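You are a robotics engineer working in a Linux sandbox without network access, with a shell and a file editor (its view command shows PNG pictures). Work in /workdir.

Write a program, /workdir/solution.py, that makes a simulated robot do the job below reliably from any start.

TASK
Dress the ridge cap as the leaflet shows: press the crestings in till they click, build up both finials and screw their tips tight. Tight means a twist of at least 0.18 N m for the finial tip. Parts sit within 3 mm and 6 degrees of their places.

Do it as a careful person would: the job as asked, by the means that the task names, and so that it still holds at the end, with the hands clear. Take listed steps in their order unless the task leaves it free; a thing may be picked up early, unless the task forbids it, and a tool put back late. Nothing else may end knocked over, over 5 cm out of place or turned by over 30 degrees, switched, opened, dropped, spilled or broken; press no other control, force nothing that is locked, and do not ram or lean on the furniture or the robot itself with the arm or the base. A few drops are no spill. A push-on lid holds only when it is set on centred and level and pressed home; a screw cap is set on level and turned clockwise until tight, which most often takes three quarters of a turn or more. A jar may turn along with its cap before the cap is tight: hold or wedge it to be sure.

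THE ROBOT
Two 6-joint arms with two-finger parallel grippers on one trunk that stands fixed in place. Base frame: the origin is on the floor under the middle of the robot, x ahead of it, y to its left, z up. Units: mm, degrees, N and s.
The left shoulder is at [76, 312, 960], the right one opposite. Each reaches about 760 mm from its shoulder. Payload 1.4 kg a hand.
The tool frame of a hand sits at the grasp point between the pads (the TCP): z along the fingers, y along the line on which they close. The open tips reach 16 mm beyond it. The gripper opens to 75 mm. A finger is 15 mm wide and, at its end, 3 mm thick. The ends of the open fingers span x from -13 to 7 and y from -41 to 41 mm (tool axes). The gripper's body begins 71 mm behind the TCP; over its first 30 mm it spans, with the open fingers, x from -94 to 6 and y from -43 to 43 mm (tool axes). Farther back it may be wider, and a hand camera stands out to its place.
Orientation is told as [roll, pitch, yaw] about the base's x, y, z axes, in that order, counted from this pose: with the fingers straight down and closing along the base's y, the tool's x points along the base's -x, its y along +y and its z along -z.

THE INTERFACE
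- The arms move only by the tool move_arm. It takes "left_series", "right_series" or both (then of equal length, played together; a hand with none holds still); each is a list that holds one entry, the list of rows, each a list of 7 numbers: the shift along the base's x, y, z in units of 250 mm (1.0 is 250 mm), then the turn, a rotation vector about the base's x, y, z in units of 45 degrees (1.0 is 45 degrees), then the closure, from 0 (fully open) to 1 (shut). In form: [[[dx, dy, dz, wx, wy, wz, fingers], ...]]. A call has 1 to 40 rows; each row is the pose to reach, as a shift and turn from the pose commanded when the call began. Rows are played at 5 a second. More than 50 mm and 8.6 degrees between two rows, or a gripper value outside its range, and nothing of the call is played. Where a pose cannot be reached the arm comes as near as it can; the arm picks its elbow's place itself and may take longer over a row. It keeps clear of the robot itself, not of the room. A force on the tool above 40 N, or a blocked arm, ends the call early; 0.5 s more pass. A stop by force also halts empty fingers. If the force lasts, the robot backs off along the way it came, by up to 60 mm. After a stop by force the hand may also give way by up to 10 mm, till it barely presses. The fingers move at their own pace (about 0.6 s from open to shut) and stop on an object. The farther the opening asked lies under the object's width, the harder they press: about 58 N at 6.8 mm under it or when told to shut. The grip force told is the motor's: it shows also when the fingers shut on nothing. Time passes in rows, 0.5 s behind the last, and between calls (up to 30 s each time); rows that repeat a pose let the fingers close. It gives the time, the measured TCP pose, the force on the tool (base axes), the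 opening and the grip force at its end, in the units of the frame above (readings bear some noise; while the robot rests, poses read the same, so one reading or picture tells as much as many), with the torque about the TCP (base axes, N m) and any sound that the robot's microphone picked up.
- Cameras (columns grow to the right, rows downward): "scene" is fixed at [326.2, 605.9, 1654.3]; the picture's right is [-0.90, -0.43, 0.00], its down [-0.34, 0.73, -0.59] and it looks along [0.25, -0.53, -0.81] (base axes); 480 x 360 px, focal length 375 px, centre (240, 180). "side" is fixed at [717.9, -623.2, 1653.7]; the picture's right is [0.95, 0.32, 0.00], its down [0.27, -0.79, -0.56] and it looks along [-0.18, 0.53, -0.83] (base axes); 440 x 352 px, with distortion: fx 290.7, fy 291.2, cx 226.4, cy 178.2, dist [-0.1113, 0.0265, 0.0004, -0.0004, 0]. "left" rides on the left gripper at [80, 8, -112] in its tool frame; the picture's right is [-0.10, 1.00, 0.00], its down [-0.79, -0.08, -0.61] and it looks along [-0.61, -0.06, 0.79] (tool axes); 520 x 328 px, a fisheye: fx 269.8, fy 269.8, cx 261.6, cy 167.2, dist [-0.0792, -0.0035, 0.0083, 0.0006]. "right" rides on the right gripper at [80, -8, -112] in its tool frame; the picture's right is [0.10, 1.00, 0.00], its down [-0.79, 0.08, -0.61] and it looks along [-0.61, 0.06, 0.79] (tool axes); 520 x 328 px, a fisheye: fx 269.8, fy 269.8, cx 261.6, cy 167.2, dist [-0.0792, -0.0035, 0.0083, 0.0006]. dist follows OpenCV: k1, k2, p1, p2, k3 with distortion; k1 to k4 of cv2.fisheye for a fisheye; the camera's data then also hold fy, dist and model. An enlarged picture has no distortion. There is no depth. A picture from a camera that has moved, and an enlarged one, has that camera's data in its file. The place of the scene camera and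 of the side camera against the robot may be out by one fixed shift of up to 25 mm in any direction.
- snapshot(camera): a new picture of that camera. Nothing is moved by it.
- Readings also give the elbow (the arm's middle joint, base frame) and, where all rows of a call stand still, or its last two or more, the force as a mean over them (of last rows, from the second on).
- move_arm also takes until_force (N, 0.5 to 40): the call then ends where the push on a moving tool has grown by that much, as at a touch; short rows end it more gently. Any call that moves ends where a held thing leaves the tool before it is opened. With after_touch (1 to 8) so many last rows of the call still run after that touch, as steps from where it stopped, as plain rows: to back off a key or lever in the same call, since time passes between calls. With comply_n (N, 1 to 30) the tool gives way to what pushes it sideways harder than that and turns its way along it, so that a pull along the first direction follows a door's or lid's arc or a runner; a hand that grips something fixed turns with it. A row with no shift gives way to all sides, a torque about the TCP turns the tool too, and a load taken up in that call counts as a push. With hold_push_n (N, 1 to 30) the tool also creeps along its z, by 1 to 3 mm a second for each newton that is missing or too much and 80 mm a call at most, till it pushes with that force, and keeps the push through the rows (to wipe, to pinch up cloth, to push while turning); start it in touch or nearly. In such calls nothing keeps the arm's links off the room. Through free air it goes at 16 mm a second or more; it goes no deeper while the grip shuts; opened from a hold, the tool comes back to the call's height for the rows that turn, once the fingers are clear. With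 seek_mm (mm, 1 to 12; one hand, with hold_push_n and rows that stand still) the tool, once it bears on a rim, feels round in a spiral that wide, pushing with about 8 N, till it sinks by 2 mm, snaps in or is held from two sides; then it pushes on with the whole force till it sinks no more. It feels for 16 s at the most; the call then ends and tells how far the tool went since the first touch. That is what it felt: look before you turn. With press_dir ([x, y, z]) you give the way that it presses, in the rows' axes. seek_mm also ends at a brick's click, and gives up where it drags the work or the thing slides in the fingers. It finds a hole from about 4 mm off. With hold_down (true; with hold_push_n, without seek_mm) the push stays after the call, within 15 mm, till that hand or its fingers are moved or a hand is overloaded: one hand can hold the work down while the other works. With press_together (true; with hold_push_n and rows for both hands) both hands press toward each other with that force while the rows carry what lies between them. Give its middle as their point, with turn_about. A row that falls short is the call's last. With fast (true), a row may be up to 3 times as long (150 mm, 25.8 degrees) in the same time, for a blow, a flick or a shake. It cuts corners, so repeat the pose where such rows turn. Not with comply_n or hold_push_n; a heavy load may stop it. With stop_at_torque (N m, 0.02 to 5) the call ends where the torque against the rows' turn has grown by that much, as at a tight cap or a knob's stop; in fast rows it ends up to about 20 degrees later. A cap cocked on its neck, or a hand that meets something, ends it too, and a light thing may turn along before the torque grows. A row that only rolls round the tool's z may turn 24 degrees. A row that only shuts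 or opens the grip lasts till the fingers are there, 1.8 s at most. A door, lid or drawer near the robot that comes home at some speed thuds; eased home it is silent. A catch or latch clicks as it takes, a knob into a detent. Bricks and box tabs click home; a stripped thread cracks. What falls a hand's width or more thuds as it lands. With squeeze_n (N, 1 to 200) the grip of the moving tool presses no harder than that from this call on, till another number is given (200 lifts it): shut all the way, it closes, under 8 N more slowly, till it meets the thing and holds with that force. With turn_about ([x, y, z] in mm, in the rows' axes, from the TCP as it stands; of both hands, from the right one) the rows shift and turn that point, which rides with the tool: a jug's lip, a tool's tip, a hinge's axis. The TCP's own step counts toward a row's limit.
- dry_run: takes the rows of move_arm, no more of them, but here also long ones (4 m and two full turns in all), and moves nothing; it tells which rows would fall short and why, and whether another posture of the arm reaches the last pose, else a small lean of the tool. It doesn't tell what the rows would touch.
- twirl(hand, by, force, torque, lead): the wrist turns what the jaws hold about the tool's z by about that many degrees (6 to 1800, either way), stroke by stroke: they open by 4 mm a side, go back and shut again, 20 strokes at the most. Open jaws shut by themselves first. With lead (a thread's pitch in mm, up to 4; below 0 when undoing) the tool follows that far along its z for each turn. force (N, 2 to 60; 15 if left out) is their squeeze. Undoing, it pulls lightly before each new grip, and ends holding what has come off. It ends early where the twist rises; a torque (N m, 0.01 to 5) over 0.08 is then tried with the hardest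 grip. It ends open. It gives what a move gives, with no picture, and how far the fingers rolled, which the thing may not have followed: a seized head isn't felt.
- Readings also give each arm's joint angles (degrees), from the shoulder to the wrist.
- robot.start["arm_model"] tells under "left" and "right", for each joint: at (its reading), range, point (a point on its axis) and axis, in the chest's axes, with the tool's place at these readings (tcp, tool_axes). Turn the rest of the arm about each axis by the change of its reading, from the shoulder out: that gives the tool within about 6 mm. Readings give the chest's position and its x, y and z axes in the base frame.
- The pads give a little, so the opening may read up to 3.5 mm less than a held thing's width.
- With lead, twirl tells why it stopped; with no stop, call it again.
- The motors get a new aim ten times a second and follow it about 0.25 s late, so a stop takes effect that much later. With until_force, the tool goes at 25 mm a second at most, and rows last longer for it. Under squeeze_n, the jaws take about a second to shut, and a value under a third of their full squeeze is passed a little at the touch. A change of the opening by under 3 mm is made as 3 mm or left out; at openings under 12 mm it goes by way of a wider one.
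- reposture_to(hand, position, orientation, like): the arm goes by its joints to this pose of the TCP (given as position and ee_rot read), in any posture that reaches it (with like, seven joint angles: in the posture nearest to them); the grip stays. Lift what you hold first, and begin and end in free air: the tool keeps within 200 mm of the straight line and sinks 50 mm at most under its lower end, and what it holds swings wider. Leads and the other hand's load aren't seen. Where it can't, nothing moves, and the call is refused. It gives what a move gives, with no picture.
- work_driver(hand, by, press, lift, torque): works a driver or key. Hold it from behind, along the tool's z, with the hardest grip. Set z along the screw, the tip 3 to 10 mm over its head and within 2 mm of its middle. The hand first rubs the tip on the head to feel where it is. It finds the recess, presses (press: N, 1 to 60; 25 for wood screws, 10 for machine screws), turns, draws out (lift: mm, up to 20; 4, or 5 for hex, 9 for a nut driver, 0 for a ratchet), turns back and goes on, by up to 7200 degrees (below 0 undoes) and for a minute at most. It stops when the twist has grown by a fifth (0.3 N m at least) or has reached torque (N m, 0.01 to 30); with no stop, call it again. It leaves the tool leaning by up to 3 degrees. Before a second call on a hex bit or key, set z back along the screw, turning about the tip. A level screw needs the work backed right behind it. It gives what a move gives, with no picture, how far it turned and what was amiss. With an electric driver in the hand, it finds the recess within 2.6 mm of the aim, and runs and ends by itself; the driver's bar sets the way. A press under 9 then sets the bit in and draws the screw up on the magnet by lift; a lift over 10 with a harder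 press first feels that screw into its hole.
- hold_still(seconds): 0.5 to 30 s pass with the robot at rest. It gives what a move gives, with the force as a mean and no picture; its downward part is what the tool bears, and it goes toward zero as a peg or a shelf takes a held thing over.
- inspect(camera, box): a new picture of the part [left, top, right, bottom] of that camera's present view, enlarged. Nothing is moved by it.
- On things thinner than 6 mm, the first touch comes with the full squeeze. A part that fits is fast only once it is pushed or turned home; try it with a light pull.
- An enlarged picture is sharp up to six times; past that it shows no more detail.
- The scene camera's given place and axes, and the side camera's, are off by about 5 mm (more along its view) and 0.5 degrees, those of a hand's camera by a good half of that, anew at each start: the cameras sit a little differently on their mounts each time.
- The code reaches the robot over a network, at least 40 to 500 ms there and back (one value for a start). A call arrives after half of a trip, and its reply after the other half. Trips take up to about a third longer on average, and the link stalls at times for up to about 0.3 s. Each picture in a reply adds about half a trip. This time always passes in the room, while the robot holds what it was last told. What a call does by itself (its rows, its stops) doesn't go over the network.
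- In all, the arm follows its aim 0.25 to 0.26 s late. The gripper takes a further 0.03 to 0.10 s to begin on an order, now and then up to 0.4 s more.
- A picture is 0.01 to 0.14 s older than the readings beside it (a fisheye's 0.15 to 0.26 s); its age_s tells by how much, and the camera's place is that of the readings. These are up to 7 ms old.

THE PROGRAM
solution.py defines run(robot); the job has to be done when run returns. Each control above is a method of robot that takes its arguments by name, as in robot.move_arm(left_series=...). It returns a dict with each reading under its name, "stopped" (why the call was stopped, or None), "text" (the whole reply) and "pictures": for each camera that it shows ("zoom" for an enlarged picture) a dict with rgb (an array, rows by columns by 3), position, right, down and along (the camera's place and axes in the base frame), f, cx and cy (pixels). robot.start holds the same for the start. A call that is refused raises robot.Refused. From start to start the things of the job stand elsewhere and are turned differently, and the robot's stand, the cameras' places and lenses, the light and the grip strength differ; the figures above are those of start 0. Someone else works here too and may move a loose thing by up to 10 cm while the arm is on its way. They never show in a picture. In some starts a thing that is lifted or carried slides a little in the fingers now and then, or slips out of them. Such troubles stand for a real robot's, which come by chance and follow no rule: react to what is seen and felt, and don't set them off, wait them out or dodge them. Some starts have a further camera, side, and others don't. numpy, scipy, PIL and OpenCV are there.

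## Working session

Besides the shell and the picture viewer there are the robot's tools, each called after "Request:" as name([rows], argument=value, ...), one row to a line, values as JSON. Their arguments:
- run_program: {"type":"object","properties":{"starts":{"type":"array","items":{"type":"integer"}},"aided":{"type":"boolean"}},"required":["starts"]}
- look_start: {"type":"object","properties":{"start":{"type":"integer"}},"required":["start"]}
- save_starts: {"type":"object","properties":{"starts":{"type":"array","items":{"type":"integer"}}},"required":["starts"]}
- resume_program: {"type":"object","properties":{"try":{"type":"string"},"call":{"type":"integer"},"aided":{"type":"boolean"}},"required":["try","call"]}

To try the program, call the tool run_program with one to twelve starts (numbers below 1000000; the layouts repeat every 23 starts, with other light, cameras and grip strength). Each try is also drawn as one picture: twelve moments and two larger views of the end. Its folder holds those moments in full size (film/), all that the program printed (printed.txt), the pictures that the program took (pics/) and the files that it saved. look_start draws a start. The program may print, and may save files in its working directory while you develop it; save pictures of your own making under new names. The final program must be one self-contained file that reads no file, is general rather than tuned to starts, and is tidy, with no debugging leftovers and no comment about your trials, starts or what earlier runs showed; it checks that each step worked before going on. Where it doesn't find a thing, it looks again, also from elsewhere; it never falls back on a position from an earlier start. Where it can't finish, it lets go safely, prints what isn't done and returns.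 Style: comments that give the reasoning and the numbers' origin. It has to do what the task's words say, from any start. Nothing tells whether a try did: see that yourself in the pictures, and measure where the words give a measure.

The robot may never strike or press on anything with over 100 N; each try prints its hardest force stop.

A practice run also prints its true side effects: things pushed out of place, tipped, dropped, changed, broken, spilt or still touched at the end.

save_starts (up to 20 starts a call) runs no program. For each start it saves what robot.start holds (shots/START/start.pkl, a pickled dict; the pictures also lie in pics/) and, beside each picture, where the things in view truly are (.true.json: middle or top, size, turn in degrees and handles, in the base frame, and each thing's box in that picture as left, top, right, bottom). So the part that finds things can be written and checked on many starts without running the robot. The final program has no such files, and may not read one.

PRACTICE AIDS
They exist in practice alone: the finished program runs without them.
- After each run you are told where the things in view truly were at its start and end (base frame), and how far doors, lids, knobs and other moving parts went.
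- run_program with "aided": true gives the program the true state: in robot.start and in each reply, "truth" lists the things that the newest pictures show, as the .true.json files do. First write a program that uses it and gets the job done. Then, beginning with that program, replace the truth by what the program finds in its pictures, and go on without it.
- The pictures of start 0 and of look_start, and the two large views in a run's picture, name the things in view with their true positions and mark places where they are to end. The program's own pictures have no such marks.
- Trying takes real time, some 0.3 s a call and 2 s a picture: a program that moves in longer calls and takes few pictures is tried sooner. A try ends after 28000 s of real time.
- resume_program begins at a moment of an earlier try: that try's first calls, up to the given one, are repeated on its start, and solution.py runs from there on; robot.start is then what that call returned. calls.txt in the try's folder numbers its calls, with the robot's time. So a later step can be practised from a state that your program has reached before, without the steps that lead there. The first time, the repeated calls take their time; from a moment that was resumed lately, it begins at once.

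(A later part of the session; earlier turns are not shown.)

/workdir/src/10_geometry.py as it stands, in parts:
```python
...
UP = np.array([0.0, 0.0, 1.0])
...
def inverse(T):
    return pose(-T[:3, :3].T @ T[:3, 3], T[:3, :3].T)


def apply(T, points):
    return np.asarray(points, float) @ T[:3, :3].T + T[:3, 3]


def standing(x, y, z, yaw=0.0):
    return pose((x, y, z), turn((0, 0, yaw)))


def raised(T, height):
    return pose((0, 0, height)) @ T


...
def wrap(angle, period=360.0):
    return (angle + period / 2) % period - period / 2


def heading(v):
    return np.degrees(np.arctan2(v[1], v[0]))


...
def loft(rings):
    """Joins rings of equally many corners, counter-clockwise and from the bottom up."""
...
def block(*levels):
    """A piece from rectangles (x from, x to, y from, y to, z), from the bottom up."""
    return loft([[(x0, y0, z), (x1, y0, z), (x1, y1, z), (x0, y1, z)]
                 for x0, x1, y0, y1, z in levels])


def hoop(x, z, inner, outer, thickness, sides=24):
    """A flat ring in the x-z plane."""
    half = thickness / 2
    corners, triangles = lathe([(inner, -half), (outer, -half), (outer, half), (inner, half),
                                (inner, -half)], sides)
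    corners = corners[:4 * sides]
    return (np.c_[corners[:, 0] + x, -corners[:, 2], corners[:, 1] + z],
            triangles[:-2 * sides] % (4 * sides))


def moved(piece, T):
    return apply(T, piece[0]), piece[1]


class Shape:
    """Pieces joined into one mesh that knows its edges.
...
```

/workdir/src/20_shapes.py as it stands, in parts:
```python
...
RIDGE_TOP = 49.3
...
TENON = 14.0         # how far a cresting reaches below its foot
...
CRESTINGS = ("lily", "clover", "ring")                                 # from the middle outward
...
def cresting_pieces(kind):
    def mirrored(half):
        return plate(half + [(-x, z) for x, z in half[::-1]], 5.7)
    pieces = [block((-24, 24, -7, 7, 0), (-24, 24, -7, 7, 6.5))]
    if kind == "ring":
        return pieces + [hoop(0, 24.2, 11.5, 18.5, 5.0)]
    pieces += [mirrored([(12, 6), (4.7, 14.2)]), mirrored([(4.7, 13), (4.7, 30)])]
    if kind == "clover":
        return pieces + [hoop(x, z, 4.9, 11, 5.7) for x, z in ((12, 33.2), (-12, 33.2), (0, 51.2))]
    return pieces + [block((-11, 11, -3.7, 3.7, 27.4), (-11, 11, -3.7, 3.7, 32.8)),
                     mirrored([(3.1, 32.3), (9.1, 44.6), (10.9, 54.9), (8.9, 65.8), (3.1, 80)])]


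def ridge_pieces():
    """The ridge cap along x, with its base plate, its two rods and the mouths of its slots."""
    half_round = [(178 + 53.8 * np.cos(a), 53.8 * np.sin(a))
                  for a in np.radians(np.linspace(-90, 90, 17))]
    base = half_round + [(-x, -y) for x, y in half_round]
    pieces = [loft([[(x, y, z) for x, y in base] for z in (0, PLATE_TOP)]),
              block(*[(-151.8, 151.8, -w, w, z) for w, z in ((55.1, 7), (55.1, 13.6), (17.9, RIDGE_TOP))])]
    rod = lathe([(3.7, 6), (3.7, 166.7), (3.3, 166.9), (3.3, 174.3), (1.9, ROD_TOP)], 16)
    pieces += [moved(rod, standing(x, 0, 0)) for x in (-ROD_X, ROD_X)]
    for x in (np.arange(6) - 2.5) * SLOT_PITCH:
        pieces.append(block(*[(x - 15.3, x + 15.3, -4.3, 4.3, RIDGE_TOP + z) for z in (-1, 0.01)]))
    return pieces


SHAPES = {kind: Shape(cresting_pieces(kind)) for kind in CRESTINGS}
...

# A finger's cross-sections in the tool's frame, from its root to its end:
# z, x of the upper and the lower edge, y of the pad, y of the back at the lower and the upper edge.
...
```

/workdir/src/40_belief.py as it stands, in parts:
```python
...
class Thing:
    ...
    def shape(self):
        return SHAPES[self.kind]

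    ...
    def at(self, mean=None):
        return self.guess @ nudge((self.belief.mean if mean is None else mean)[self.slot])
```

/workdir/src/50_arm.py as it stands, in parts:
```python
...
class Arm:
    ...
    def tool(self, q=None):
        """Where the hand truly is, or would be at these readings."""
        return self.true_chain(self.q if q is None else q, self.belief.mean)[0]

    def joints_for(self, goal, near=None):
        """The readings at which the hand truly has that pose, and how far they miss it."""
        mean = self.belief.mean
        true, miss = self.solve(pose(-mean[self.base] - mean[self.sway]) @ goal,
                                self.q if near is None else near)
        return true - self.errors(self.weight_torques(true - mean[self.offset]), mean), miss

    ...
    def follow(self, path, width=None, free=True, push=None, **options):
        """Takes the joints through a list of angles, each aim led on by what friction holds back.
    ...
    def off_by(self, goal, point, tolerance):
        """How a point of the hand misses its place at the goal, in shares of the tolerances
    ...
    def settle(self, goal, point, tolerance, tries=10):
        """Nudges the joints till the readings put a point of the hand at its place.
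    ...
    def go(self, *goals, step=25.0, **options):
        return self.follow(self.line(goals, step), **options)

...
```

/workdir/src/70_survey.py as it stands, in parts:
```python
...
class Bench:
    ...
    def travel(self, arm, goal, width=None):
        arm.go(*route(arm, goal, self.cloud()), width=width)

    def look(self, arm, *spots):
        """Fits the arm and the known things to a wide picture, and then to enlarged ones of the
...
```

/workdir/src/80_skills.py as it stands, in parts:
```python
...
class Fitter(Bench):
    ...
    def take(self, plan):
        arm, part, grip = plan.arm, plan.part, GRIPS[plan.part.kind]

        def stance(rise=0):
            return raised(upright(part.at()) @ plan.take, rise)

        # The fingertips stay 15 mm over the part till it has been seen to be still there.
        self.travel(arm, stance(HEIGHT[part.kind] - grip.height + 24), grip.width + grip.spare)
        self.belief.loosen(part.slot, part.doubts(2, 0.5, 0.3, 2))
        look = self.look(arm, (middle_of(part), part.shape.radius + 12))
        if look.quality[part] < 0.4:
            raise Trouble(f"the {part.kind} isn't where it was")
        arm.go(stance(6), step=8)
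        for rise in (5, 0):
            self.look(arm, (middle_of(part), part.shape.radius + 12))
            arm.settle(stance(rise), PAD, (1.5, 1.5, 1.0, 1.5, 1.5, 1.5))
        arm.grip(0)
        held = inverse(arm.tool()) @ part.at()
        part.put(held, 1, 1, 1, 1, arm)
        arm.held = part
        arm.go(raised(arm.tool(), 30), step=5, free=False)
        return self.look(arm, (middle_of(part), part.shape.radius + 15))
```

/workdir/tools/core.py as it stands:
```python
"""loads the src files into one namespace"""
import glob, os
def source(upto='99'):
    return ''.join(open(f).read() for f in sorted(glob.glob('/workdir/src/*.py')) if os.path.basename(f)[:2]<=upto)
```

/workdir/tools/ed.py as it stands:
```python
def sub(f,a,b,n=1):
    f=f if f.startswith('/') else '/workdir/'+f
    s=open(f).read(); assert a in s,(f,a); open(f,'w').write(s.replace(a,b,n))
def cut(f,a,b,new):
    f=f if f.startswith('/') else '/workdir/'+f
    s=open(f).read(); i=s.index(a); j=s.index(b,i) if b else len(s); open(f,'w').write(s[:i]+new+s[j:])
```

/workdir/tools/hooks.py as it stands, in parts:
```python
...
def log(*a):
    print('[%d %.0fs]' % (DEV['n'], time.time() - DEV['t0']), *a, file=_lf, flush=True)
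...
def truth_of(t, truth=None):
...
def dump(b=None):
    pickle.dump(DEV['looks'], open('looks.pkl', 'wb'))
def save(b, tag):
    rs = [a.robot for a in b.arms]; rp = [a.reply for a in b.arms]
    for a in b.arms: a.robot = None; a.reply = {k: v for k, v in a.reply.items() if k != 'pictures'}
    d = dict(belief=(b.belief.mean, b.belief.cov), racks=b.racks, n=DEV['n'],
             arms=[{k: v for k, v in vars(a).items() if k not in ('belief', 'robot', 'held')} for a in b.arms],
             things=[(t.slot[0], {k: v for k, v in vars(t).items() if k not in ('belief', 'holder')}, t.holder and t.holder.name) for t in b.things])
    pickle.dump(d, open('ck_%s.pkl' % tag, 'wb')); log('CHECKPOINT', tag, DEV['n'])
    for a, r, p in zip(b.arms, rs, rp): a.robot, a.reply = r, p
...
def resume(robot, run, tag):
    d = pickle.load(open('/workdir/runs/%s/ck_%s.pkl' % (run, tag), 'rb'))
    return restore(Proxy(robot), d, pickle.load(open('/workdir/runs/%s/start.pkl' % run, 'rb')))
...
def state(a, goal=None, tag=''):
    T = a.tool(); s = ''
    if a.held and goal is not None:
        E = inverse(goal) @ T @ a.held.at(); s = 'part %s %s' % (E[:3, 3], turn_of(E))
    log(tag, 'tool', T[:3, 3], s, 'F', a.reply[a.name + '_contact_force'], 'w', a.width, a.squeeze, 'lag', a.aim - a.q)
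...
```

```bash
cd /workdir && cat tools/hooks.py tools/x4.py build.sh tools/ed.py; ls src; head -30 src/00*.py
```

```text
# ---- development hooks
import pickle, time, os, traceback, copy
np.set_printoptions(precision=2, suppress=True, linewidth=200)
DEV = dict(n=0, t0=time.time(), truth=[], looks=[], moves=[], t=0)
_lf = open('log.txt', 'w')
def log(*a):
    print('[%d %.0fs]' % (DEV['n'], time.time() - DEV['t0']), *a, file=_lf, flush=True)
class Proxy:
    def __init__(s, r): s._r = r; s.start = r.start; s.Refused = r.Refused; DEV['truth0'] = r.start.get('truth')
    def __getattr__(s, name):
        f = getattr(s._r, name)
        def g(**k):
            r = f(**k); DEV['n'] += 1
            if r.get('truth'): DEV['truth'] = r['truth']
            for p in r.get('pictures', {}).values(): p['n'] = DEV['n']
            if r.get('stopped'): log('STOPPED', r['text'][:300])
            if name == 'move_arm':
                extra = {a: b for a, b in r.items() if not a.startswith(('left_', 'right_', 'chest', 'left joints', 'right joints')) and a not in ('t', 'text', 'stopped', 'pictures', 'truth')}
                if extra: log('EXTRA', extra)
            return r
        return g
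_vi = View.__init__
def _v(self, p): _vi(self, p); self.n = p.get('n', 0); self.pic = {k: v for k, v in p.items() if k != 'rgb'}
View.__init__ = _v
def nm(t): return t.kind if isinstance(t, Thing) else 'f%d' % t
def overlay(look, view, targets, tag=''):
    im = view.rgb[..., ::-1].copy(); k = 2 if view.fisheye is not None else 1
    im = cv2.resize(im, None, fx=k, fy=k, interpolation=cv2.INTER_CUBIC)
    for v, t, o, _ in look.outlines([view], targets, look.belief.mean):
        off, st = view.edge_offsets(o.at, o.normals, o.sign, 3)
        for p, a, b in zip(o.at, off, st):
            cv2.circle(im, tuple(np.round(((p + .5) * k - .5) * 8).astype(int)), 8, (0, 200, 0) if abs(a) < 1.5 and b > 1 else (0, 0, 255), -1, cv2.LINE_AA, 3)
    cv2.imwrite('o%04d%s.jpg' % (view.n, tag), im)
_acc = Look.accept
def _a(self, views, targets, mean, *a, **k):
    arm = self.arm
    rec = dict(arm=arm.name, q=arm.q, way=arm.way, width=arm.width, mean0=self.belief.mean.copy(), mean1=mean.copy(), views=[(v.n, v.pic) for v in views],
               things=[(t.kind, t.slot, t.guess, t.holder and t.holder.name, t in targets) for t in self.things], told_mount=arm.told_mount, sig0=np.sqrt(np.diag(self.belief.cov)))
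    before = arm.tool(); r = _acc(self, views, targets, mean, *a, **k); after = arm.tool()
    rec.update(mean=self.belief.mean.copy(), tool=after, quality={nm(t): self.quality[t] for t in targets}); DEV['looks'].append(rec)
    log('  fit', arm.name[0], [v.n for v in views], 'd', after[:3, 3] - before[:3, 3], turn_of(after @ inverse(before)),
        ' '.join('%s:%.2f/%d' % (nm(t), self.quality[t], self.seen[t]) for t in targets if self.seen[t]))
    for v in views: overlay(self, v, targets)
    return r
Look.accept = _a
def truth_of(t, truth=None):
    T = t.at() if t.holder is None else t.holder.tool() @ t.at(); best = None
    for d in truth or DEV['truth']:
        if t.kind in d['name']:
            lo, hi = t.shape.corners.min(0), t.shape.corners.max(0)
            if t.kind in CRESTINGS: lo[2] = -TENON
            e = apply(T, (lo + hi) / 2) - d['centre']
            if best is None or np.linalg.norm(e) < np.linalg.norm(best[0]): best = e, d
    return best
def report(b, truth=None):
    for t in b.things:
        T = t.at(); r = truth_of(t, truth)
        log('   ', t.kind, T[:3, 3], 'yaw %.1f' % heading(T[:3, 0]), '' if r is None or np.linalg.norm(r[0]) > 60 else ('err', r[0], r[1]['yaw']))
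    for a in b.arms:
        m = b.belief.mean; log(a.name, 'off', m[a.offset], 'sag', m[a.sag], 'play', m[a.play], 'base', m[a.base], 'mount', m[a.mount], 'lead', a.lead, a.droop)
def dump(b=None):
    pickle.dump(DEV['looks'], open('looks.pkl', 'wb'))
def save(b, tag):
    rs = [a.robot for a in b.arms]; rp = [a.reply for a in b.arms]
    for a in b.arms: a.robot = None; a.reply = {k: v for k, v in a.reply.items() if k != 'pictures'}
    d = dict(belief=(b.belief.mean, b.belief.cov), racks=b.racks, n=DEV['n'],
             arms=[{k: v for k, v in vars(a).items() if k not in ('belief', 'robot', 'held')} for a in b.arms],
             things=[(t.slot[0], {k: v for k, v in vars(t).items() if k not in ('belief', 'holder')}, t.holder and t.holder.name) for t in b.things])
    pickle.dump(d, open('ck_%s.pkl' % tag, 'wb')); log('CHECKPOINT', tag, DEV['n'])
    for a, r, p in zip(b.arms, rs, rp): a.robot, a.reply = r, p
def restore(robot, d, start):
    keep = robot.start; robot.start = start; b = Fitter(robot); robot.start = keep
    b.belief.mean, b.belief.cov = d['belief']; b.racks = d['racks']; DEV['n'] = d['n']
    for a, v in zip(b.arms, d['arms']): vars(a).update(v)
    pool = {t.slot[0]: t for t in [b.ridge] + b.spare}
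    for s, v, h in d['things']:
        t = pool.pop(s); vars(t).update(v); b.things.append(t)
        for a in b.arms:
            if a.name == h: t.holder, a.held = a, t
    b.spare = list(pool.values())
    return b
def resume(robot, run, tag):
    d = pickle.load(open('/workdir/runs/%s/ck_%s.pkl' % (run, tag), 'rb'))
    return restore(Proxy(robot), d, pickle.load(open('/workdir/runs/%s/start.pkl' % run, 'rb')))
def begin(robot):
    pickle.dump(dict(robot.start), open('start.pkl', 'wb')); return Bench(Proxy(robot))
def begin(robot):
    pickle.dump(dict(robot.start), open('start.pkl', 'wb')); return Fitter(Proxy(robot))
_set = Arm.settle
def _s(self, goal, point, tol, *a, **k):
    n = DEV['n']; m0 = self.off_by(goal, point, np.ones(6))[0]; r = _set(self, goal, point, tol, *a, **k)
    log('  settle', m0, '->', self.off_by(goal, point, np.ones(6))[0], 'tries', DEV['n'] - n, 'J3 %.0f' % self.q[2]); return r
Arm.settle = _s
def state(a, goal=None, tag=''):
    T = a.tool(); s = ''
    if a.held and goal is not None:
        E = inverse(goal) @ T @ a.held.at(); s = 'part %s %s' % (E[:3, 3], turn_of(E))
    log(tag, 'tool', T[:3, 3], s, 'F', a.reply[a.name + '_contact_force'], 'w', a.width, a.squeeze, 'lag', a.aim - a.q)
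def best_plan(b, kind, goals, rise):
    P = [p for t in b.things if t.kind == kind and not t.fitted for g in goals for a in b.arms if a.side * t.at()[1, 3] > -150 and a.side * g[1, 3] > -150 and (kind in CRESTINGS or a.side * g[1, 3] > 0) for p in plans(a, t, g, rise, b.cloud(t))]
    p = min(P, key=lambda p: p.cost); log('PLAN', kind, p.arm.name, '%.2f' % p.cost, 'lean %.1f' % angle_between(p.take[:3, 2], -UP), p.part.at()[:3, 3], p.goal[:3, 3]); return p
def run(robot):
  try:
    b = begin(robot); b.survey(); report(b, DEV['truth0']); save(b, 'survey')
    p = best_plan(b, 'lily', [b.ridge.at() @ standing(s * 25, 0, RIDGE_TOP) for s in (1, -1)], 20)
    b.take(p); state(p.arm); log('in hand', (inverse(p.take) ), p.part.at(), truth_of(p.part)); save(b, 'held')
  finally: dump()
#!/bin/sh
# usage: build.sh [dev files...]
cd /workdir
if [ $# -gt 0 ]; then (echo "import os; os.environ['OMP_NUM_THREADS']=os.environ['OPENBLAS_NUM_THREADS']='1'"; cat src/*.py tools/hooks.py "$@") > solution.py; else cat src/*.py > solution.py; fi
python3 -m py_compile solution.py
def sub(f,a,b,n=1):
    f=f if f.startswith('/') else '/workdir/'+f
    s=open(f).read(); assert a in s,(f,a); open(f,'w').write(s.replace(a,b,n))
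def cut(f,a,b,new):
    f=f if f.startswith('/') else '/workdir/'+f
    s=open(f).read(); i=s.index(a); j=s.index(b,i) if b else len(s); open(f,'w').write(s[:i]+new+s[j:])
00_head.py
10_geometry.py
20_shapes.py
30_pictures.py
40_belief.py
50_arm.py
60_eyes.py
65_room.py
70_survey.py
75_plans.py
80_skills.py
"""Dresses the ridge cap as its leaflet shows."""

from collections import namedtuple
from itertools import combinations, product

import cv2
import numpy as np
from scipy.spatial import ConvexHull
from scipy.spatial.transform import Rotation
```

```bash
cd /workdir && ls runs runs/018_start0 && tail -40 runs/018_start0/log.txt && cat tools/recs.py tools/offline.py tools/mont.py; tail -25 runs/018_start0/calls.txt | cut -c1-200
```

```text
runs:
002_start0
003_start0
004_start0
005_start0
006_start0
006_start5
007_start0
008_start0
008_start1
009_start0
009_start2
009_start4
010_start0
011_start0
011_start4
011_start9
012_start0
012_start3
013_start0
014_start0
015_start0
016_start0
017_start0
018_start0

runs/018_start0:
calls.txt
ck_held.pkl
ck_survey.pkl
film
film.png
log.txt
looks.pkl
o0004.jpg
o0005.jpg
o0006.jpg
o0007.jpg
o0008.jpg
o0011.jpg
o0013.jpg
o0014.jpg
o0015.jpg
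o0017.jpg
o0018.jpg
o0022.jpg
o0023.jpg
o0025.jpg
o0026.jpg
o0029.jpg
o0030.jpg
o0033.jpg
o0038.jpg
o0039.jpg
o0040.jpg
o0041.jpg
o0042.jpg
o0043.jpg
o0044.jpg
o0045.jpg
o0046.jpg
o0047.jpg
o0048.jpg
o0049.jpg
o0052.jpg
o0055.jpg
o0058.jpg
o0063.jpg
o0064.jpg
o0067.jpg
o0068.jpg
o0071.jpg
o0072.jpg
o0080.jpg
o0081.jpg
pics
printed.txt
solution.py
start.pkl
[60 67s]     lily [518.6   71.64 759.72] yaw 83.2 ('err', array([-8.36,  3.63, -0.28]), -97.0)
[60 67s]     clover [509.86   0.27 759.82] yaw 83.1 ('err', array([-8.11,  4.29,  0.92]), -97.0)
[60 67s]     ring [527.16 143.1  759.54] yaw 83.2 ('err', array([-8.83,  4.1 , -0.11]), -97.0)
[60 67s]     clover [530.72 -91.94 759.9 ] yaw 81.2 ('err', array([-6.26,  4.07,  1.  ]), -99.0)
[60 67s]     washer [444.62 257.64 739.97] yaw -0.0 ('err', array([-9.38,  3.64, -0.03]), 76.0)
[60 67s]     tip [525.65 445.63 740.21] yaw -0.0 ('err', array([-12.38,   4.63,   0.71]), -117.0)
[60 67s]     collar [441.95 321.96 740.28] yaw -0.0 ('err', array([-11.05,   3.96,   0.28]), 77.0)
[60 67s]     pedestal [561.29 238.51 740.  ] yaw 0.0 ('err', array([-9.71,  4.51, -0.  ]), 84.0)
[60 67s]     hood [ 674.89 -349.05  739.9 ] yaw -94.0 ('err', array([-2.16,  6.13, -0.08]), -94.0)
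[60 67s]     globe [ 570.38 -334.06  740.29] yaw 0.0 ('err', array([-3.61,  4.93,  0.29]), -76.0)
[60 67s]     lily [ 509.49 -233.66  759.65] yaw 81.3 ('err', array([-4.48,  4.34, -0.35]), -99.0)
[60 67s]     pedestal [ 456.32 -437.86  740.12] yaw -0.0 ('err', array([-2.68,  3.14,  0.12]), -117.0)
[60 67s]     tip [ 524.23 -414.76  740.04] yaw 0.0 
[60 67s]     washer [ 648.55 -463.21  739.79] yaw 0.0 ('err', array([-1.45,  4.79, -0.21]), -98.0)
[60 67s]     ring [ 520.32 -162.56  759.71] yaw 81.3 
[60 67s]     collar [ 491.26 -318.61  740.31] yaw 0.0 ('err', array([-2.74,  4.39,  0.31]), -77.0)
[60 67s] left off [ 0.04 -0.02  0.11  2.16  0.55 -4.39] sag [0.   0.01 0.01 0.42 0.25 0.  ] play [-0.1  -0.   -0.   -0.06 -0.1  -0.13] base [-1.32 -0.83  1.  ] mount [ 0.68 -4.8  -0.11  0.16  0.01  0.12] lead [0.3  1.11 1.09 0.8  0.88 0.91] [ 0.02  0.07 -0.03  0.03  0.02  0.  ]
[60 67s] right off [ 0.15 -0.18  0.02  0.85 -1.08  1.87] sag [ 0.    0.01 -0.    0.36  0.28  0.  ] play [-0.1  -0.    0.   -0.07 -0.12 -0.11] base [-0.68 -0.06  0.23] mount [-2.46 -2.69  1.91  0.09 -0.12  0.  ] lead [0.33 0.99 0.93 0.98 0.87 0.94] [ 0.03  0.11 -0.26  0.04 -0.02  0.02]
[60 67s] CHECKPOINT survey 60
[60 68s] PLAN lily right 0.62 lean 52.5 [ 509.49 -233.66  759.65] [663.54 -69.7  789.3 ]
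[63 73s]   fit r [63] d [ 0.65 -1.04  0.31] [ 0.05 -0.06 -0.09] ridge:0.68/177 clover:0.67/129 hood:0.78/59 globe:0.82/51 lily:0.69/119 tip:0.93/61 washer:0.86/27 ring:0.75/109
[64 74s]   fit r [64] d [ 0.02 -0.18 -0.03] [-0.   -0.02  0.03] ridge:0.67/329 hood:0.84/104 globe:0.90/50 lily:0.53/297 ring:0.83/117
[67 76s]   fit r [67] d [-0.17  0.51  0.44] [0.02 0.03 0.25] ridge:0.69/184 clover:0.75/136 hood:0.75/54 globe:0.83/50 lily:0.71/165 pedestal:1.00/6 tip:0.90/64 washer:0.79/26 ring:0.88/120 collar:0.85/49
[68 77s]   fit r [68] d [-0.02 -0.09 -0.06] [-0.01  0.04  0.02] ridge:0.69/312 hood:0.83/96 globe:0.89/67 lily:0.56/288 ring:0.77/144 collar:0.93/17
[69 78s]   settle [-0.26  0.94 -1.39 -0.08 -0.2   0.3 ] -> [ 0.75 -1.   -0.89 -0.36 -0.59 -0.63] tries 1 J3 129
[71 79s]   fit r [71] d [-0.52 -0.38 -0.2 ] [-0.04  0.13  0.02] ridge:0.69/184 hood:0.92/11 clover:0.75/139 hood:0.78/53 globe:0.77/50 lily:0.76/165 tip:0.91/64 washer:0.84/26 ring:0.84/119 collar:0.87/55
[72 80s]   fit r [72] d [ 0.01 -0.08 -0.01] [0.   0.02 0.  ] ridge:0.71/304 hood:0.81/96 globe:0.85/68 lily:0.60/294 ring:0.78/138 collar:0.89/18
[76 83s]   settle [ 0.57 -1.42 -5.29 -0.36 -0.65 -0.61] -> [ 0.21  0.32 -0.54 -0.21 -0.58  0.04] tries 4 J3 129
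[80 88s]   fit r [80] d [0.23 0.35 0.21] [ 0.08  0.01 -0.  ] ridge:0.78/163 hood:0.74/9 clover:0.75/134 hood:0.79/54 globe:0.81/51 pedestal:1.00/6 tip:0.95/61 washer:0.85/27 ring:0.72/113 collar:0.87/27
[80 88s]   fit r [80] d [-0.01  0.    0.  ] [ 0.  0. -0.] lily:0.72/157
[81 89s]   fit r [81] d [0.08 0.01 0.03] [-0.01  0.04 -0.02] ridge:0.72/236 hood:0.86/92 globe:0.88/84 ring:0.67/146 collar:0.64/33 lily:0.73/263
[81 89s]  tool [ 500.91 -233.67  848.44]  F [-1.0, -0.6, 0.3] w 20.9 58.0 lag [ 0.1  -0.09 -0.3   0.14  0.05  0.  ]
[81 89s] in hand [[-0.    0.61 -0.79 48.2 ]
 [ 1.    0.    0.   -0.  ]
 [ 0.   -0.79 -0.61 45.22]
 [ 0.    0.    0.    1.  ]] [[ 0.01  0.62 -0.78 48.32]
 [ 1.   -0.01  0.   -0.03]
 [-0.   -0.78 -0.62 45.91]
 [ 0.    0.    0.    1.  ]] (array([-4.65,  4.46, -1.03]), {'name': 'lily cresting', 'centre': [511.0, -239.0, 816.0], 'size': [48.0, 14.0, 94.0], 'yaw': -99.0, 'tilt': 1, 'foot_top_z': [768.0, 863.0]})
[81 89s] CHECKPOINT held 81
exec(open('/workdir/tools/offline.py').read())
import glob
def pics_of(run):
    """call number -> picture file"""
    calls=[l.split() for l in open(run+'/calls.txt')]; ns=[int(c[0]) for c in calls if c[-1] in('snapshot','inspect')]
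    fs=[f for f in sorted(glob.glob(run+'/pics/*.png'),key=lambda f:int(os.path.basename(f).split('_')[0])) if not os.path.basename(f).startswith('000_')]
    return dict(zip(ns[-len(fs):],fs))
def bench_of(run):
    f=Fake(); f.start=pickle.load(open(run+'/start.pkl','rb')); return Bench(f)
def rec_scene(b,r):
    """camera pose and things (kind, pose in camera frame) of a recorded fit"""
    a=b.arms[r['arm']!='left']; m=r['mean']; hand=inverse(r['told_mount']@nudge(m[a.mount])); room=hand@inverse(r['tool'])
    return [(k,(hand if h else room)@g@nudge(m[s]),h) for k,s,g,h,t in r['things'] if h in(None,r['arm'])]
def view_of(P,n,p): return View(dict(p,rgb=cv2.imread(P[n])[...,::-1].copy()))
def rectify(v,T,y,x0,x1,z0,z1,s=10):
    X,Z=np.meshgrid(np.arange(x0,x1,1/s),np.arange(z1,z0,-1/s)); Y=y(X,Z) if callable(y) else np.full_like(X,y)
    at=v.pixels(apply(T,np.stack([X,Y,Z],-1))).astype(np.float32); im=cv2.remap(v.rgb[...,::-1],at[...,0],at[...,1],cv2.INTER_CUBIC).copy()
    for x in range(x0,x1,5):
        for z in range(z0,z1,5): cv2.circle(im,((x-x0)*s,(z1-z)*s),1,(0,0,255) if x%10==0 and z%10==0 else (255,0,0),-1)
    for x in range(x0,x1,10): cv2.putText(im,str(x),((x-x0)*s,12),0,.4,(0,0,255))
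    for z in range(z0,z1,10): cv2.putText(im,str(z),(0,(z1-z)*s),0,.4,(0,0,255))
    return im
import sys, os; sys.path.insert(0,'/workdir/tools'); os.environ['OMP_NUM_THREADS']='1'
import core, pickle, json
exec(core.source())
from mont import mont
np.set_printoptions(precision=2,suppress=True,linewidth=200)
class Fake:
    def __init__(s,n=0): s.start=pickle.load(open(f'/workdir/shots/{n}/start.pkl','rb'))
import sys, cv2, numpy as np
def mont(files, out, cols=2, scale=1.0, label=True):
    ims=[]
    for f in files:
        im=cv2.imread(f) if isinstance(f,str) else f
        if scale!=1: im=cv2.resize(im,None,fx=scale,fy=scale,interpolation=cv2.INTER_CUBIC if scale>1 else cv2.INTER_AREA)
        if label and isinstance(f,str):
            im=im.copy(); cv2.putText(im,'/'.join(f.split('/')[-3:]).replace('pics/','').replace('.png',''),(3,12),0,0.4,(0,255,255),1)
        ims.append(im)
    h=max(i.shape[0] for i in ims); w=max(i.shape[1] for i in ims)
    rows=(len(ims)+cols-1)//cols
    o=np.zeros((rows*h,cols*w,3),np.uint8)
    for k,i in enumerate(ims):
        o[k//cols*h:k//cols*h+i.shape[0],k%cols*w:k%cols*w+i.shape[1]]=i
    cv2.imwrite(out,o)
if __name__=='__main__':
    mont(sys.argv[4:],sys.argv[1],int(sys.argv[2]),float(sys.argv[3]))
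57 55.6 s move_arm
58 55.8 s snapshot
59 56.4 s inspect
60 59.0 s move_arm
61 64.8 s move_arm
62 65.9 s move_arm
63 66.1 s snapshot
64 66.6 s inspect
65 68.7 s move_arm
66 69.8 s move_arm
67 70.0 s snapshot
68 70.5 s inspect
69 71.8 s move_arm
70 72.9 s move_arm
71 73.1 s snapshot
72 73.6 s inspect
73 74.9 s move_arm
74 76.0 s move_arm
75 77.2 s move_arm
76 78.3 s move_arm
77 80.2 s move_arm
78 82.5 s move_arm
79 83.7 s move_arm
80 83.8 s snapshot
81 84.4 s inspect
```

View /workdir/start0/pics/000_scene.png

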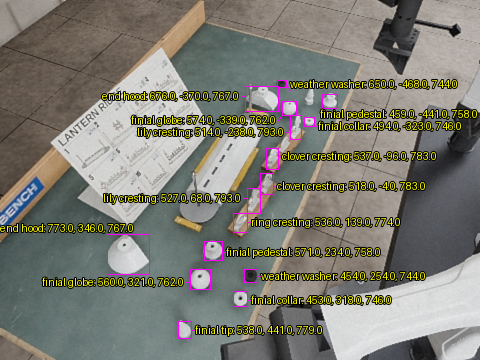

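```bash
cd /workdir && PYTHONPATH=tools python3 - <<'E'
from ed import *
sub('src/10_geometry.py','''def hoop(x, z,''','''def band(left, right, thickness):
    """A flat strip in the x-z plane between its left and its right border."""
    half = thickness / 2
    return loft([[(a, -half, b), (c, -half, d), (c, half, d), (a, half, b)]
                 for (a, b), (c, d) in zip(left, right)])


def hoop(x, z,''')
cut('src/20_shapes.py','''    return pieces + [block((-11''','''def ridge_pieces''','''    curl = band([(3.5, 33), (9.5, 46.3), (15.5, 49), (21.5, 46), (23.3, 39.2), (20.8, 33.5)],
                [(8, 33), (12.7, 41.5), (15.2, 43), (16.7, 42.5), (17.8, 38.7), (16.3, 35)], 5.0)
    return pieces + [block((-11, 11, -3.7, 3.7, 27.4), (-11, 11, -3.7, 3.7, 32.8)),
                     mirrored([(3.1, 32.3), (9.1, 44.6), (10.9, 54.9), (8.9, 65.8), (3.1, 80)]),
                     curl, moved(curl, standing(0, 0, 0, 180))]


''')
sub('src/20_shapes.py','''# A finger's cross''','''# Out of its rack, a cresting also shows its tenon.
LIFTED = {kind: Shape(cresting_pieces(kind) + [block(
    (-12.5, 12.5, -2.5, 2.5, -TENON), (-15, 15, -3.9, 3.9, -10), (-15, 15, -3.9, 3.9, 1))]) for kind in CRESTINGS}

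# A finger's cross''')
sub('src/40_belief.py','''        return SHAPES[self.kind]''','''        return (LIFTED if self.holder and self.kind in LIFTED else SHAPES)[self.kind]''')
sub('src/80_skills.py','''held = inverse(arm.tool()) @ part.at()''','''held = inverse(arm.tool()) @ part.at() @ plan.take @ inverse(plan.put)''')
E
cat >> src/80_skills.py <<'E'

    def line_up(self, arm, wanted, point, tolerance, *spots):
        """Looks and corrects till a picture shows a point of the hand at its place."""
        for _ in range(8):
            self.look(arm, *spots)
            if np.abs(arm.off_by(wanted(), point(), tolerance)[0]).max() < 1:
                return True
            arm.settle(wanted(), point(), 0.8 * np.array(tolerance), tries=4)
        return False
E
cat > tools/x5.py <<'E'
def run(robot):
  try:
    b = resume(robot, '018_start0', 'held'); arm = b.arms[1]; part = arm.held
    s = 1 if (b.ridge.at() @ standing(25, 0, 0))[1, 3] < b.ridge.at()[1, 3] else -1
    yaw = 0 if abs(wrap(heading((arm.tool() @ part.at())[:3, 0]) - heading(b.ridge.at()[:3, 0]))) < 90 else 180
    goal = lambda: b.ridge.at() @ standing(s * 25, 0, RIDGE_TOP, yaw)
    hand = lambda h: raised(goal(), h) @ inverse(part.at())
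    b.travel(arm, hand(TENON + 18)); state(arm, goal(), 'arrived')
    b.look(arm, (apply(goal(), (0, 0, 30)), 60)); state(arm, goal(), 'looked')
    arm.go(hand(TENON + 5), step=5)
    ok = b.line_up(arm, lambda: hand(TENON + 5), lambda: apply(part.at(), (0, 0, -TENON)), (1, 1, 2.5, 1.5, 1.5, 1.5), (apply(goal(), (0, 0, 8)), 35))
    state(arm, goal(), 'lined %s' % ok); log(truth_of(part)); save(b, 'hover')
  finally: dump()
E
./build.sh tools/x5.py
```

```text
(no output)
```

Request:
resume_program(try="018_start0", call=81, aided=true)

```text
start 0: the program ran to its end; ended at 97 s after 12 calls; force stops 0; side effects: ridge lily1 is still touched; picture: runs/019_start0/film.png
truly, at the start (base frame, mm): end hood middle [773.0, 346.0, 767.0], turned 68.0 degrees; weather washer middle [454.0, 254.0, 744.0], turned 76.0 degrees; finial pedestal middle [571.0, 234.0, 758.0], turned 84.0 degrees; finial globe middle [560.0, 321.0, 762.0], turned 56.0 degrees; finial collar middle [453.0, 318.0, 746.0], turned 77.0 degrees; end hood middle [676.0, -370.0, 767.0], turned -94.0 degrees; weather washer middle [650.0, -468.0, 744.0], turned -98.0 degrees; finial pedestal middle [459.0, -441.0, 758.0], turned -117.0 degrees; finial globe middle [574.0, -339.0, 762.0], turned -76.0 degrees; finial collar middle [494.0, -323.0, 746.0], turned -77.0 degrees; lily cresting middle [527.0, 68.0, 793.0], turned -97.0 degrees; clover cresting middle [518.0, -4.0, 783.0], turned -97.0 degrees; ring cresting middle [536.0, 139.0, 774.0], turned -97.0 degrees; finial tip middle [538.0, 441.0, 779.0], turned -117.0 degrees; lily cresting middle [514.0, -238.0, 793.0], turned -99.0 degrees; clover cresting middle [537.0, -96.0, 783.0], turned -99.0 degrees
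truly, at the end (base frame, mm): end hood middle [773.0, 346.0, 767.0], turned 68.0 degrees; weather washer middle [454.0, 254.0, 744.0], turned 76.0 degrees; finial pedestal middle [571.0, 234.0, 758.0], turned 84.0 degrees; finial globe middle [560.0, 321.0, 762.0], turned 56.0 degrees; finial collar middle [453.0, 318.0, 746.0], turned 77.0 degrees; end hood middle [676.0, -370.0, 767.0], turned -94.0 degrees; weather washer middle [650.0, -468.0, 744.0], turned -98.0 degrees; finial pedestal middle [459.0, -441.0, 758.0], turned -117.0 degrees; finial globe middle [574.0, -339.0, 762.0], turned -76.0 degrees; finial collar middle [494.0, -323.0, 746.0], turned -77.0 degrees; lily cresting middle [527.0, 68.0, 793.0], turned -97.0 degrees; clover cresting middle [518.0, -4.0, 783.0], turned -97.0 degrees; ring cresting middle [536.0, 139.0, 774.0], turned -97.0 degrees; finial tip middle [538.0, 441.0, 779.0], turned -117.0 degrees; lily cresting middle [671.0, -76.0, 841.0], turned -91.0 degrees; clover cresting middle [537.0, -97.0, 783.0], turned -100.0 degrees
```

```bash
cd /workdir && cat runs/019_start0/log.txt | cut -c1-260; ls runs/019_start0; cat runs/019_start0/printed.txt
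```

```text
[82 46s] arrived tool [658.63 -70.7  887.12] part [-0.83 -1.62 31.39] [-0.52 -0.3  -0.04] F [-1.4, -1.3, 0.2] w 20.9 57.8 lag [ 0.26  1.49 -0.44  0.47 -0.68 -0.74]
[84 48s]   fit r [84] d [-0.16 -0.17 -2.12] [-0.1   0.19  0.1 ] ridge:0.95/195 hood:0.86/26 hood:1.00/12
[84 48s]   fit r [84] d [ 0. -0. -0.] [ 0. -0.  0.] lily:0.65/243
[85 49s]   fit r [85] d [ 0.11 -0.34  0.08] [0.01 0.08 0.03] ridge:0.68/216 lily:0.60/226
[85 49s] looked tool [659.47 -72.26 885.09] part [-2.55 -2.57 29.42] [-0.33 -0.09 -0.37] F [-1.7, -1.5, -1.1] w 20.9 57.7 lag [ 0.11  0.1  -0.3   0.3  -0.09 -0.09]
[88 52s]   fit r [88] d [ 0.09 -0.02  0.05] [ 0.01 -0.02  0.02] ridge:0.94/203 hood:0.84/26 hood:1.00/12
[88 52s]   fit r [88] d [ 0. -0. -0.] [-0. -0.  0.] lily:0.62/244
[89 53s]   fit r [89] d [ 0.07 -0.19  0.09] [0.01 0.05 0.01] ridge:0.65/175 lily:0.50/280
[90 54s]   settle [-2.48  1.79 -4.73 -0.15  0.09  0.22] -> [-0.04  0.25  1.7   0.15 -0.47  0.01] tries 1 J3 56
[92 56s]   fit r [92] d [-0.19 -0.15 -0.35] [-0.03  0.05  0.04] ridge:0.95/206 hood:0.84/29 hood:1.00/13
[92 56s]   fit r [92] d [ 0.  0. -0.] [-0. -0.  0.] lily:0.63/244
[93 57s]   fit r [93] d [ 0.04 -0.09  0.06] [0.   0.04 0.01] ridge:0.83/145 lily:0.55/284
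[93 57s] lined True tool [658.23 -70.54 873.08] part [-0.88 -0.75 17.26] [ 0.22 -0.01 -0.06] F [-0.4, -0.7, -0.5] w 20.9 57.9 lag [ 0.15  0.17 -0.33  0.25  0.17 -0.09]
[93 57s] (array([-6.78,  5.56, -1.34]), {'name': 'lily cresting', 'centre': [671.0, -76.0, 841.0], 'size': [48.0, 14.0, 94.0], 'yaw': -91.0, 'tilt': 0, 'foot_top_z': [794.0, 888.0]})
[93 57s] CHECKPOINT hover 93
calls.txt
ck_hover.pkl
film
film.png
log.txt
looks.pkl
o0084.jpg
o0085.jpg
o0088.jpg
o0089.jpg
o0092.jpg
o0093.jpg
pics
printed.txt
solution.py
```

```bash
cd /workdir && python3 - <<'E'
import cv2,sys
sys.path.insert(0,'tools')
from mont import mont
a=cv2.imread('runs/019_start0/o0092.jpg'); b=cv2.imread('runs/019_start0/o0093.jpg'); print(a.shape,b.shape)
import numpy as np
h=max(a.shape[0],b.shape[0]); o=np.zeros((h,a.shape[1]+b.shape[1],3),np.uint8); o[:a.shape[0],:a.shape[1]]=a; o[:b.shape[0],a.shape[1]:]=b
cv2.imwrite('v/m.png',o)
E
```

```text
(656, 1040, 3) (520, 520, 3)
```

View /workdir/v/m.png

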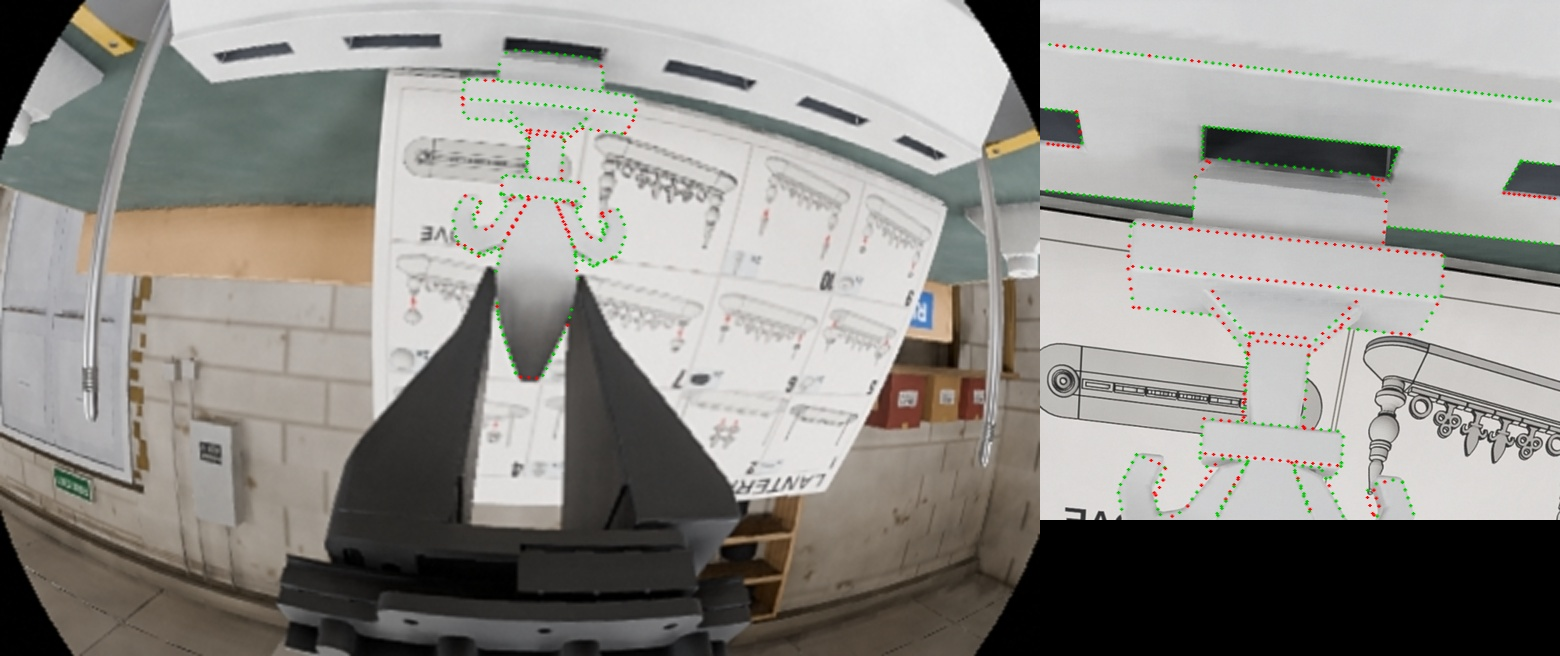

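```bash
cd /workdir && cat > tools/x6.py <<'E'
def run(robot):
  try:
    b = resume(robot, '018_start0', 'hover'); arm = b.arms[1]; part = arm.held
    s = 1 if (b.ridge.at() @ standing(25, 0, 0))[1, 3] < b.ridge.at()[1, 3] else -1
    yaw = 0 if abs(wrap(heading((arm.tool() @ part.at())[:3, 0]) - heading(b.ridge.at()[:3, 0]))) < 90 else 180
    goal = lambda: b.ridge.at() @ standing(s * 25, 0, RIDGE_TOP, yaw)
    hand = lambda h: raised(goal(), h) @ inverse(part.at())
    for h in (12, 8, 4, 0):
        arm.go(hand(h), step=3, free=False); state(arm, goal(), 'h%d' % h); log(truth_of(part)[1]['centre'], arm.reply['text'][-100:] if 'lick' in arm.sounds else '')
    b.look(arm, (apply(goal(), (0, 0, 8)), 35)); state(arm, goal(), 'look'); log(truth_of(part))
    for f in (5, 10, 15, 20, 25, 30):
        q = arm.joints_for(hand(0))[0]
        arm.follow([q], free=False, push=-f * UP); state(arm, goal(), 'f%d' % f); log([l for l in arm.sounds.split('\n') if 'lick' in l or 'ound' in l])
        if arm.reply['stopped']: break
    arm.follow([q], free=False)
    b.look(arm, (apply(goal(), (0, 0, 8)), 35)); state(arm, goal(), 'look'); log(truth_of(part)); save(b, 'pressed')
  finally: dump()
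E
cp runs/019_start0/ck_hover.pkl runs/018_start0/; sed -i "s|return restore(Proxy(robot), d, pickle.load(open('/workdir/runs/%s/start.pkl' % run, 'rb')))|st = pickle.load(open('/workdir/runs/%s/start.pkl' % run, 'rb')); pickle.dump(st, open('start.pkl', 'wb')); return restore(Proxy(robot), d, st)|" tools/hooks.py; ./build.sh tools/x6.py
```

```text
(no output)
```

Request:
resume_program(try="019_start0", call=93, aided=true)

```text
start 0: the program ran to its end; ended at 110 s after 13 calls; force stops 0; side effects: ridge lily1 is still touched; picture: runs/020_start0/film.png
truly, at the start (base frame, mm): end hood middle [773.0, 346.0, 767.0], turned 68.0 degrees; weather washer middle [454.0, 254.0, 744.0], turned 76.0 degrees; finial pedestal middle [571.0, 234.0, 758.0], turned 84.0 degrees; finial globe middle [560.0, 321.0, 762.0], turned 56.0 degrees; finial collar middle [453.0, 318.0, 746.0], turned 77.0 degrees; end hood middle [676.0, -370.0, 767.0], turned -94.0 degrees; weather washer middle [650.0, -468.0, 744.0], turned -98.0 degrees; finial pedestal middle [459.0, -441.0, 758.0], turned -117.0 degrees; finial globe middle [574.0, -339.0, 762.0], turned -76.0 degrees; finial collar middle [494.0, -323.0, 746.0], turned -77.0 degrees; lily cresting middle [527.0, 68.0, 793.0], turned -97.0 degrees; clover cresting middle [518.0, -4.0, 783.0], turned -97.0 degrees; ring cresting middle [536.0, 139.0, 774.0], turned -97.0 degrees; finial tip middle [538.0, 441.0, 779.0], turned -117.0 degrees; lily cresting middle [514.0, -238.0, 793.0], turned -99.0 degrees; clover cresting middle [537.0, -96.0, 783.0], turned -99.0 degrees
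truly, at the end (base frame, mm): end hood middle [773.0, 346.0, 767.0], turned 68.0 degrees; weather washer middle [454.0, 254.0, 744.0], turned 76.0 degrees; finial pedestal middle [571.0, 234.0, 758.0], turned 84.0 degrees; finial globe middle [560.0, 321.0, 762.0], turned 56.0 degrees; finial collar middle [453.0, 318.0, 746.0], turned 77.0 degrees; end hood middle [676.0, -370.0, 767.0], turned -94.0 degrees; weather washer middle [650.0, -468.0, 744.0], turned -98.0 degrees; finial pedestal middle [459.0, -441.0, 758.0], turned -117.0 degrees; finial globe middle [574.0, -339.0, 762.0], turned -76.0 degrees; finial collar middle [494.0, -323.0, 746.0], turned -77.0 degrees; lily cresting middle [527.0, 68.0, 793.0], turned -97.0 degrees; clover cresting middle [518.0, -4.0, 783.0], turned -97.0 degrees; ring cresting middle [536.0, 139.0, 774.0], turned -97.0 degrees; finial tip middle [538.0, 441.0, 779.0], turned -117.0 degrees; lily cresting middle [670.0, -75.0, 827.0], turned -91.0 degrees; clover cresting middle [537.0, -97.0, 783.0], turned -100.0 degrees
```

```bash
cd /workdir && cat runs/020_start0/log.txt | cut -c1-260; cat runs/020_start0/printed.txt
```

```text
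[94 14s] h12 tool [657.57 -69.77 870.79] part [-0.14 -0.2  14.98] [0.14 0.03 0.  ] F [3.7, 1.0, 0.1] w 20.9 58.2 lag [ 0.4  -0.93  1.58 -1.85  0.87 -0.05]
[94 14s] [670.0, -76.0, 838.0] 
[95 16s] h8 tool [657.19 -70.26 865.69] part [-0.56 -0.03  9.9 ] [-0.06 -0.03 -0.12] F [0.5, 0.3, 1.8] w 20.9 57.8 lag [ 0.09  1.43  0.71 -1.1   0.82 -0.12]
[95 16s] [670.0, -76.0, 834.0] 
[96 17s] h4 tool [656.79 -69.75 862.52] part [0.05 0.48 6.73] [ 0.03 -0.1   0.11] F [-1.2, -0.5, 1.3] w 20.9 58.6 lag [ 0.09  1.56  0.72 -1.26 -0.5  -0.92]
[96 17s] [670.0, -76.0, 831.0] 
[97 19s] h0 tool [657.18 -70.24 860.69] part [-0.38 -0.13  4.91] [-0.16 -0.17 -0.07] F [0.0, 0.0, -0.2] w 20.9 57.9 lag [ 0.12  1.77  0.69 -1.28  0.89 -0.15]
[97 19s] [670.0, -75.0, 829.0] 
[99 21s]   fit r [99] d [-0.05 -0.24 -0.08] [-0.04  0.01  0.01] ridge:0.90/206 hood:0.82/28 hood:1.00/15
[99 21s]   fit r [99] d [ 0. -0. -0.] [ 0.  0. -0.] lily:0.62/225
[100 23s]   fit r [100] d [ 0.02 -0.07  0.06] [0.   0.04 0.01] ridge:0.76/119 lily:0.60/265
[100 23s] look tool [657.67 -70.32 861.17] part [-0.28 -0.54  5.17] [-0.11 -0.35 -0.15] F [-1.5, -0.4, -0.2] w 20.9 57.7 lag [ 0.09  0.14 -0.24  0.24  0.21 -0.05]
[100 23s] (array([-6.2 ,  4.93, -1.43]), {'name': 'lily cresting', 'centre': [670.0, -75.0, 829.0], 'size': [48.0, 14.0, 94.0], 'yaw': -91.0, 'tilt': 0, 'foot_top_z': [782.0, 876.0]})
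[101 24s] f5 tool [655.97 -69.3  855.85] part [ 0.25  1.69 -0.19] [0.34 0.11 0.09] F [-1.6, -1.0, 6.7] w 20.9 58.0 lag [ 0.3   3.54  2.35  2.78  0.08 -0.91]
[101 24s] []
[102 26s] STOPPED t: 107.2
left_position: [338.9, 481.5, 1023.6]
left_ee_rot: [-2.7, -32.3, 29.6]
left_contact_force: [0.1, 0.2, 0.4]
left_ft_torque: [-0.01, 0.01, 0.08]
left_grip_width: 74.9
left_grasp_force: 0.0
left_joint angles: [-35.3, -6.1, 0.0, 103.5, 50.6, 84.3, -4.8]
left_elbow: [53.9, 295.0, 1223.0]
right_p
[102 26s] EXTRA {'stops so far': 1, 'stopped in row 2 (right hand)': 'the arm was blocked; the commanded pose is now the measured one'}
[102 26s] f10 tool [657.03 -69.92 858.35] part [-0.19  0.19  2.33] [-0.03 -0.07 -0.  ] F [-2.6, -1.1, 4.4] w 20.9 58.0 lag [0. 0. 0. 0. 0. 0.]
[102 26s] []
[103 28s] EXTRA {'stops so far': 1}
[104 29s] EXTRA {'stops so far': 1}
[105 30s]   fit r [105] d [ 0.08 -0.14  0.26] [-0.   -0.03  0.  ] ridge:0.91/207 hood:0.84/28 hood:1.00/15
[105 30s]   fit r [105] d [ 0. -0. -0.] [-0. -0.  0.] lily:0.61/225
[106 31s]   fit r [106] d [ 0.01 -0.04 -0.01] [-0.    0.03  0.  ] ridge:0.72/124 lily:0.59/264
[106 31s] look tool [657.82 -69.91 858.57] part [-0.11 -0.66  2.61] [-0.06 -0.08  0.01] F [-1.1, -0.7, 0.2] w 20.9 57.9 lag [ 0.15  0.03 -0.09  0.05  0.2  -0.08]
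[106 31s] (array([-6.04,  5.2 , -1.99]), {'name': 'lily cresting', 'centre': [670.0, -75.0, 827.0], 'size': [48.0, 14.0, 94.0], 'yaw': -91.0, 'tilt': 0, 'foot_top_z': [779.0, 874.0]})
[106 31s] CHECKPOINT pressed 106
```

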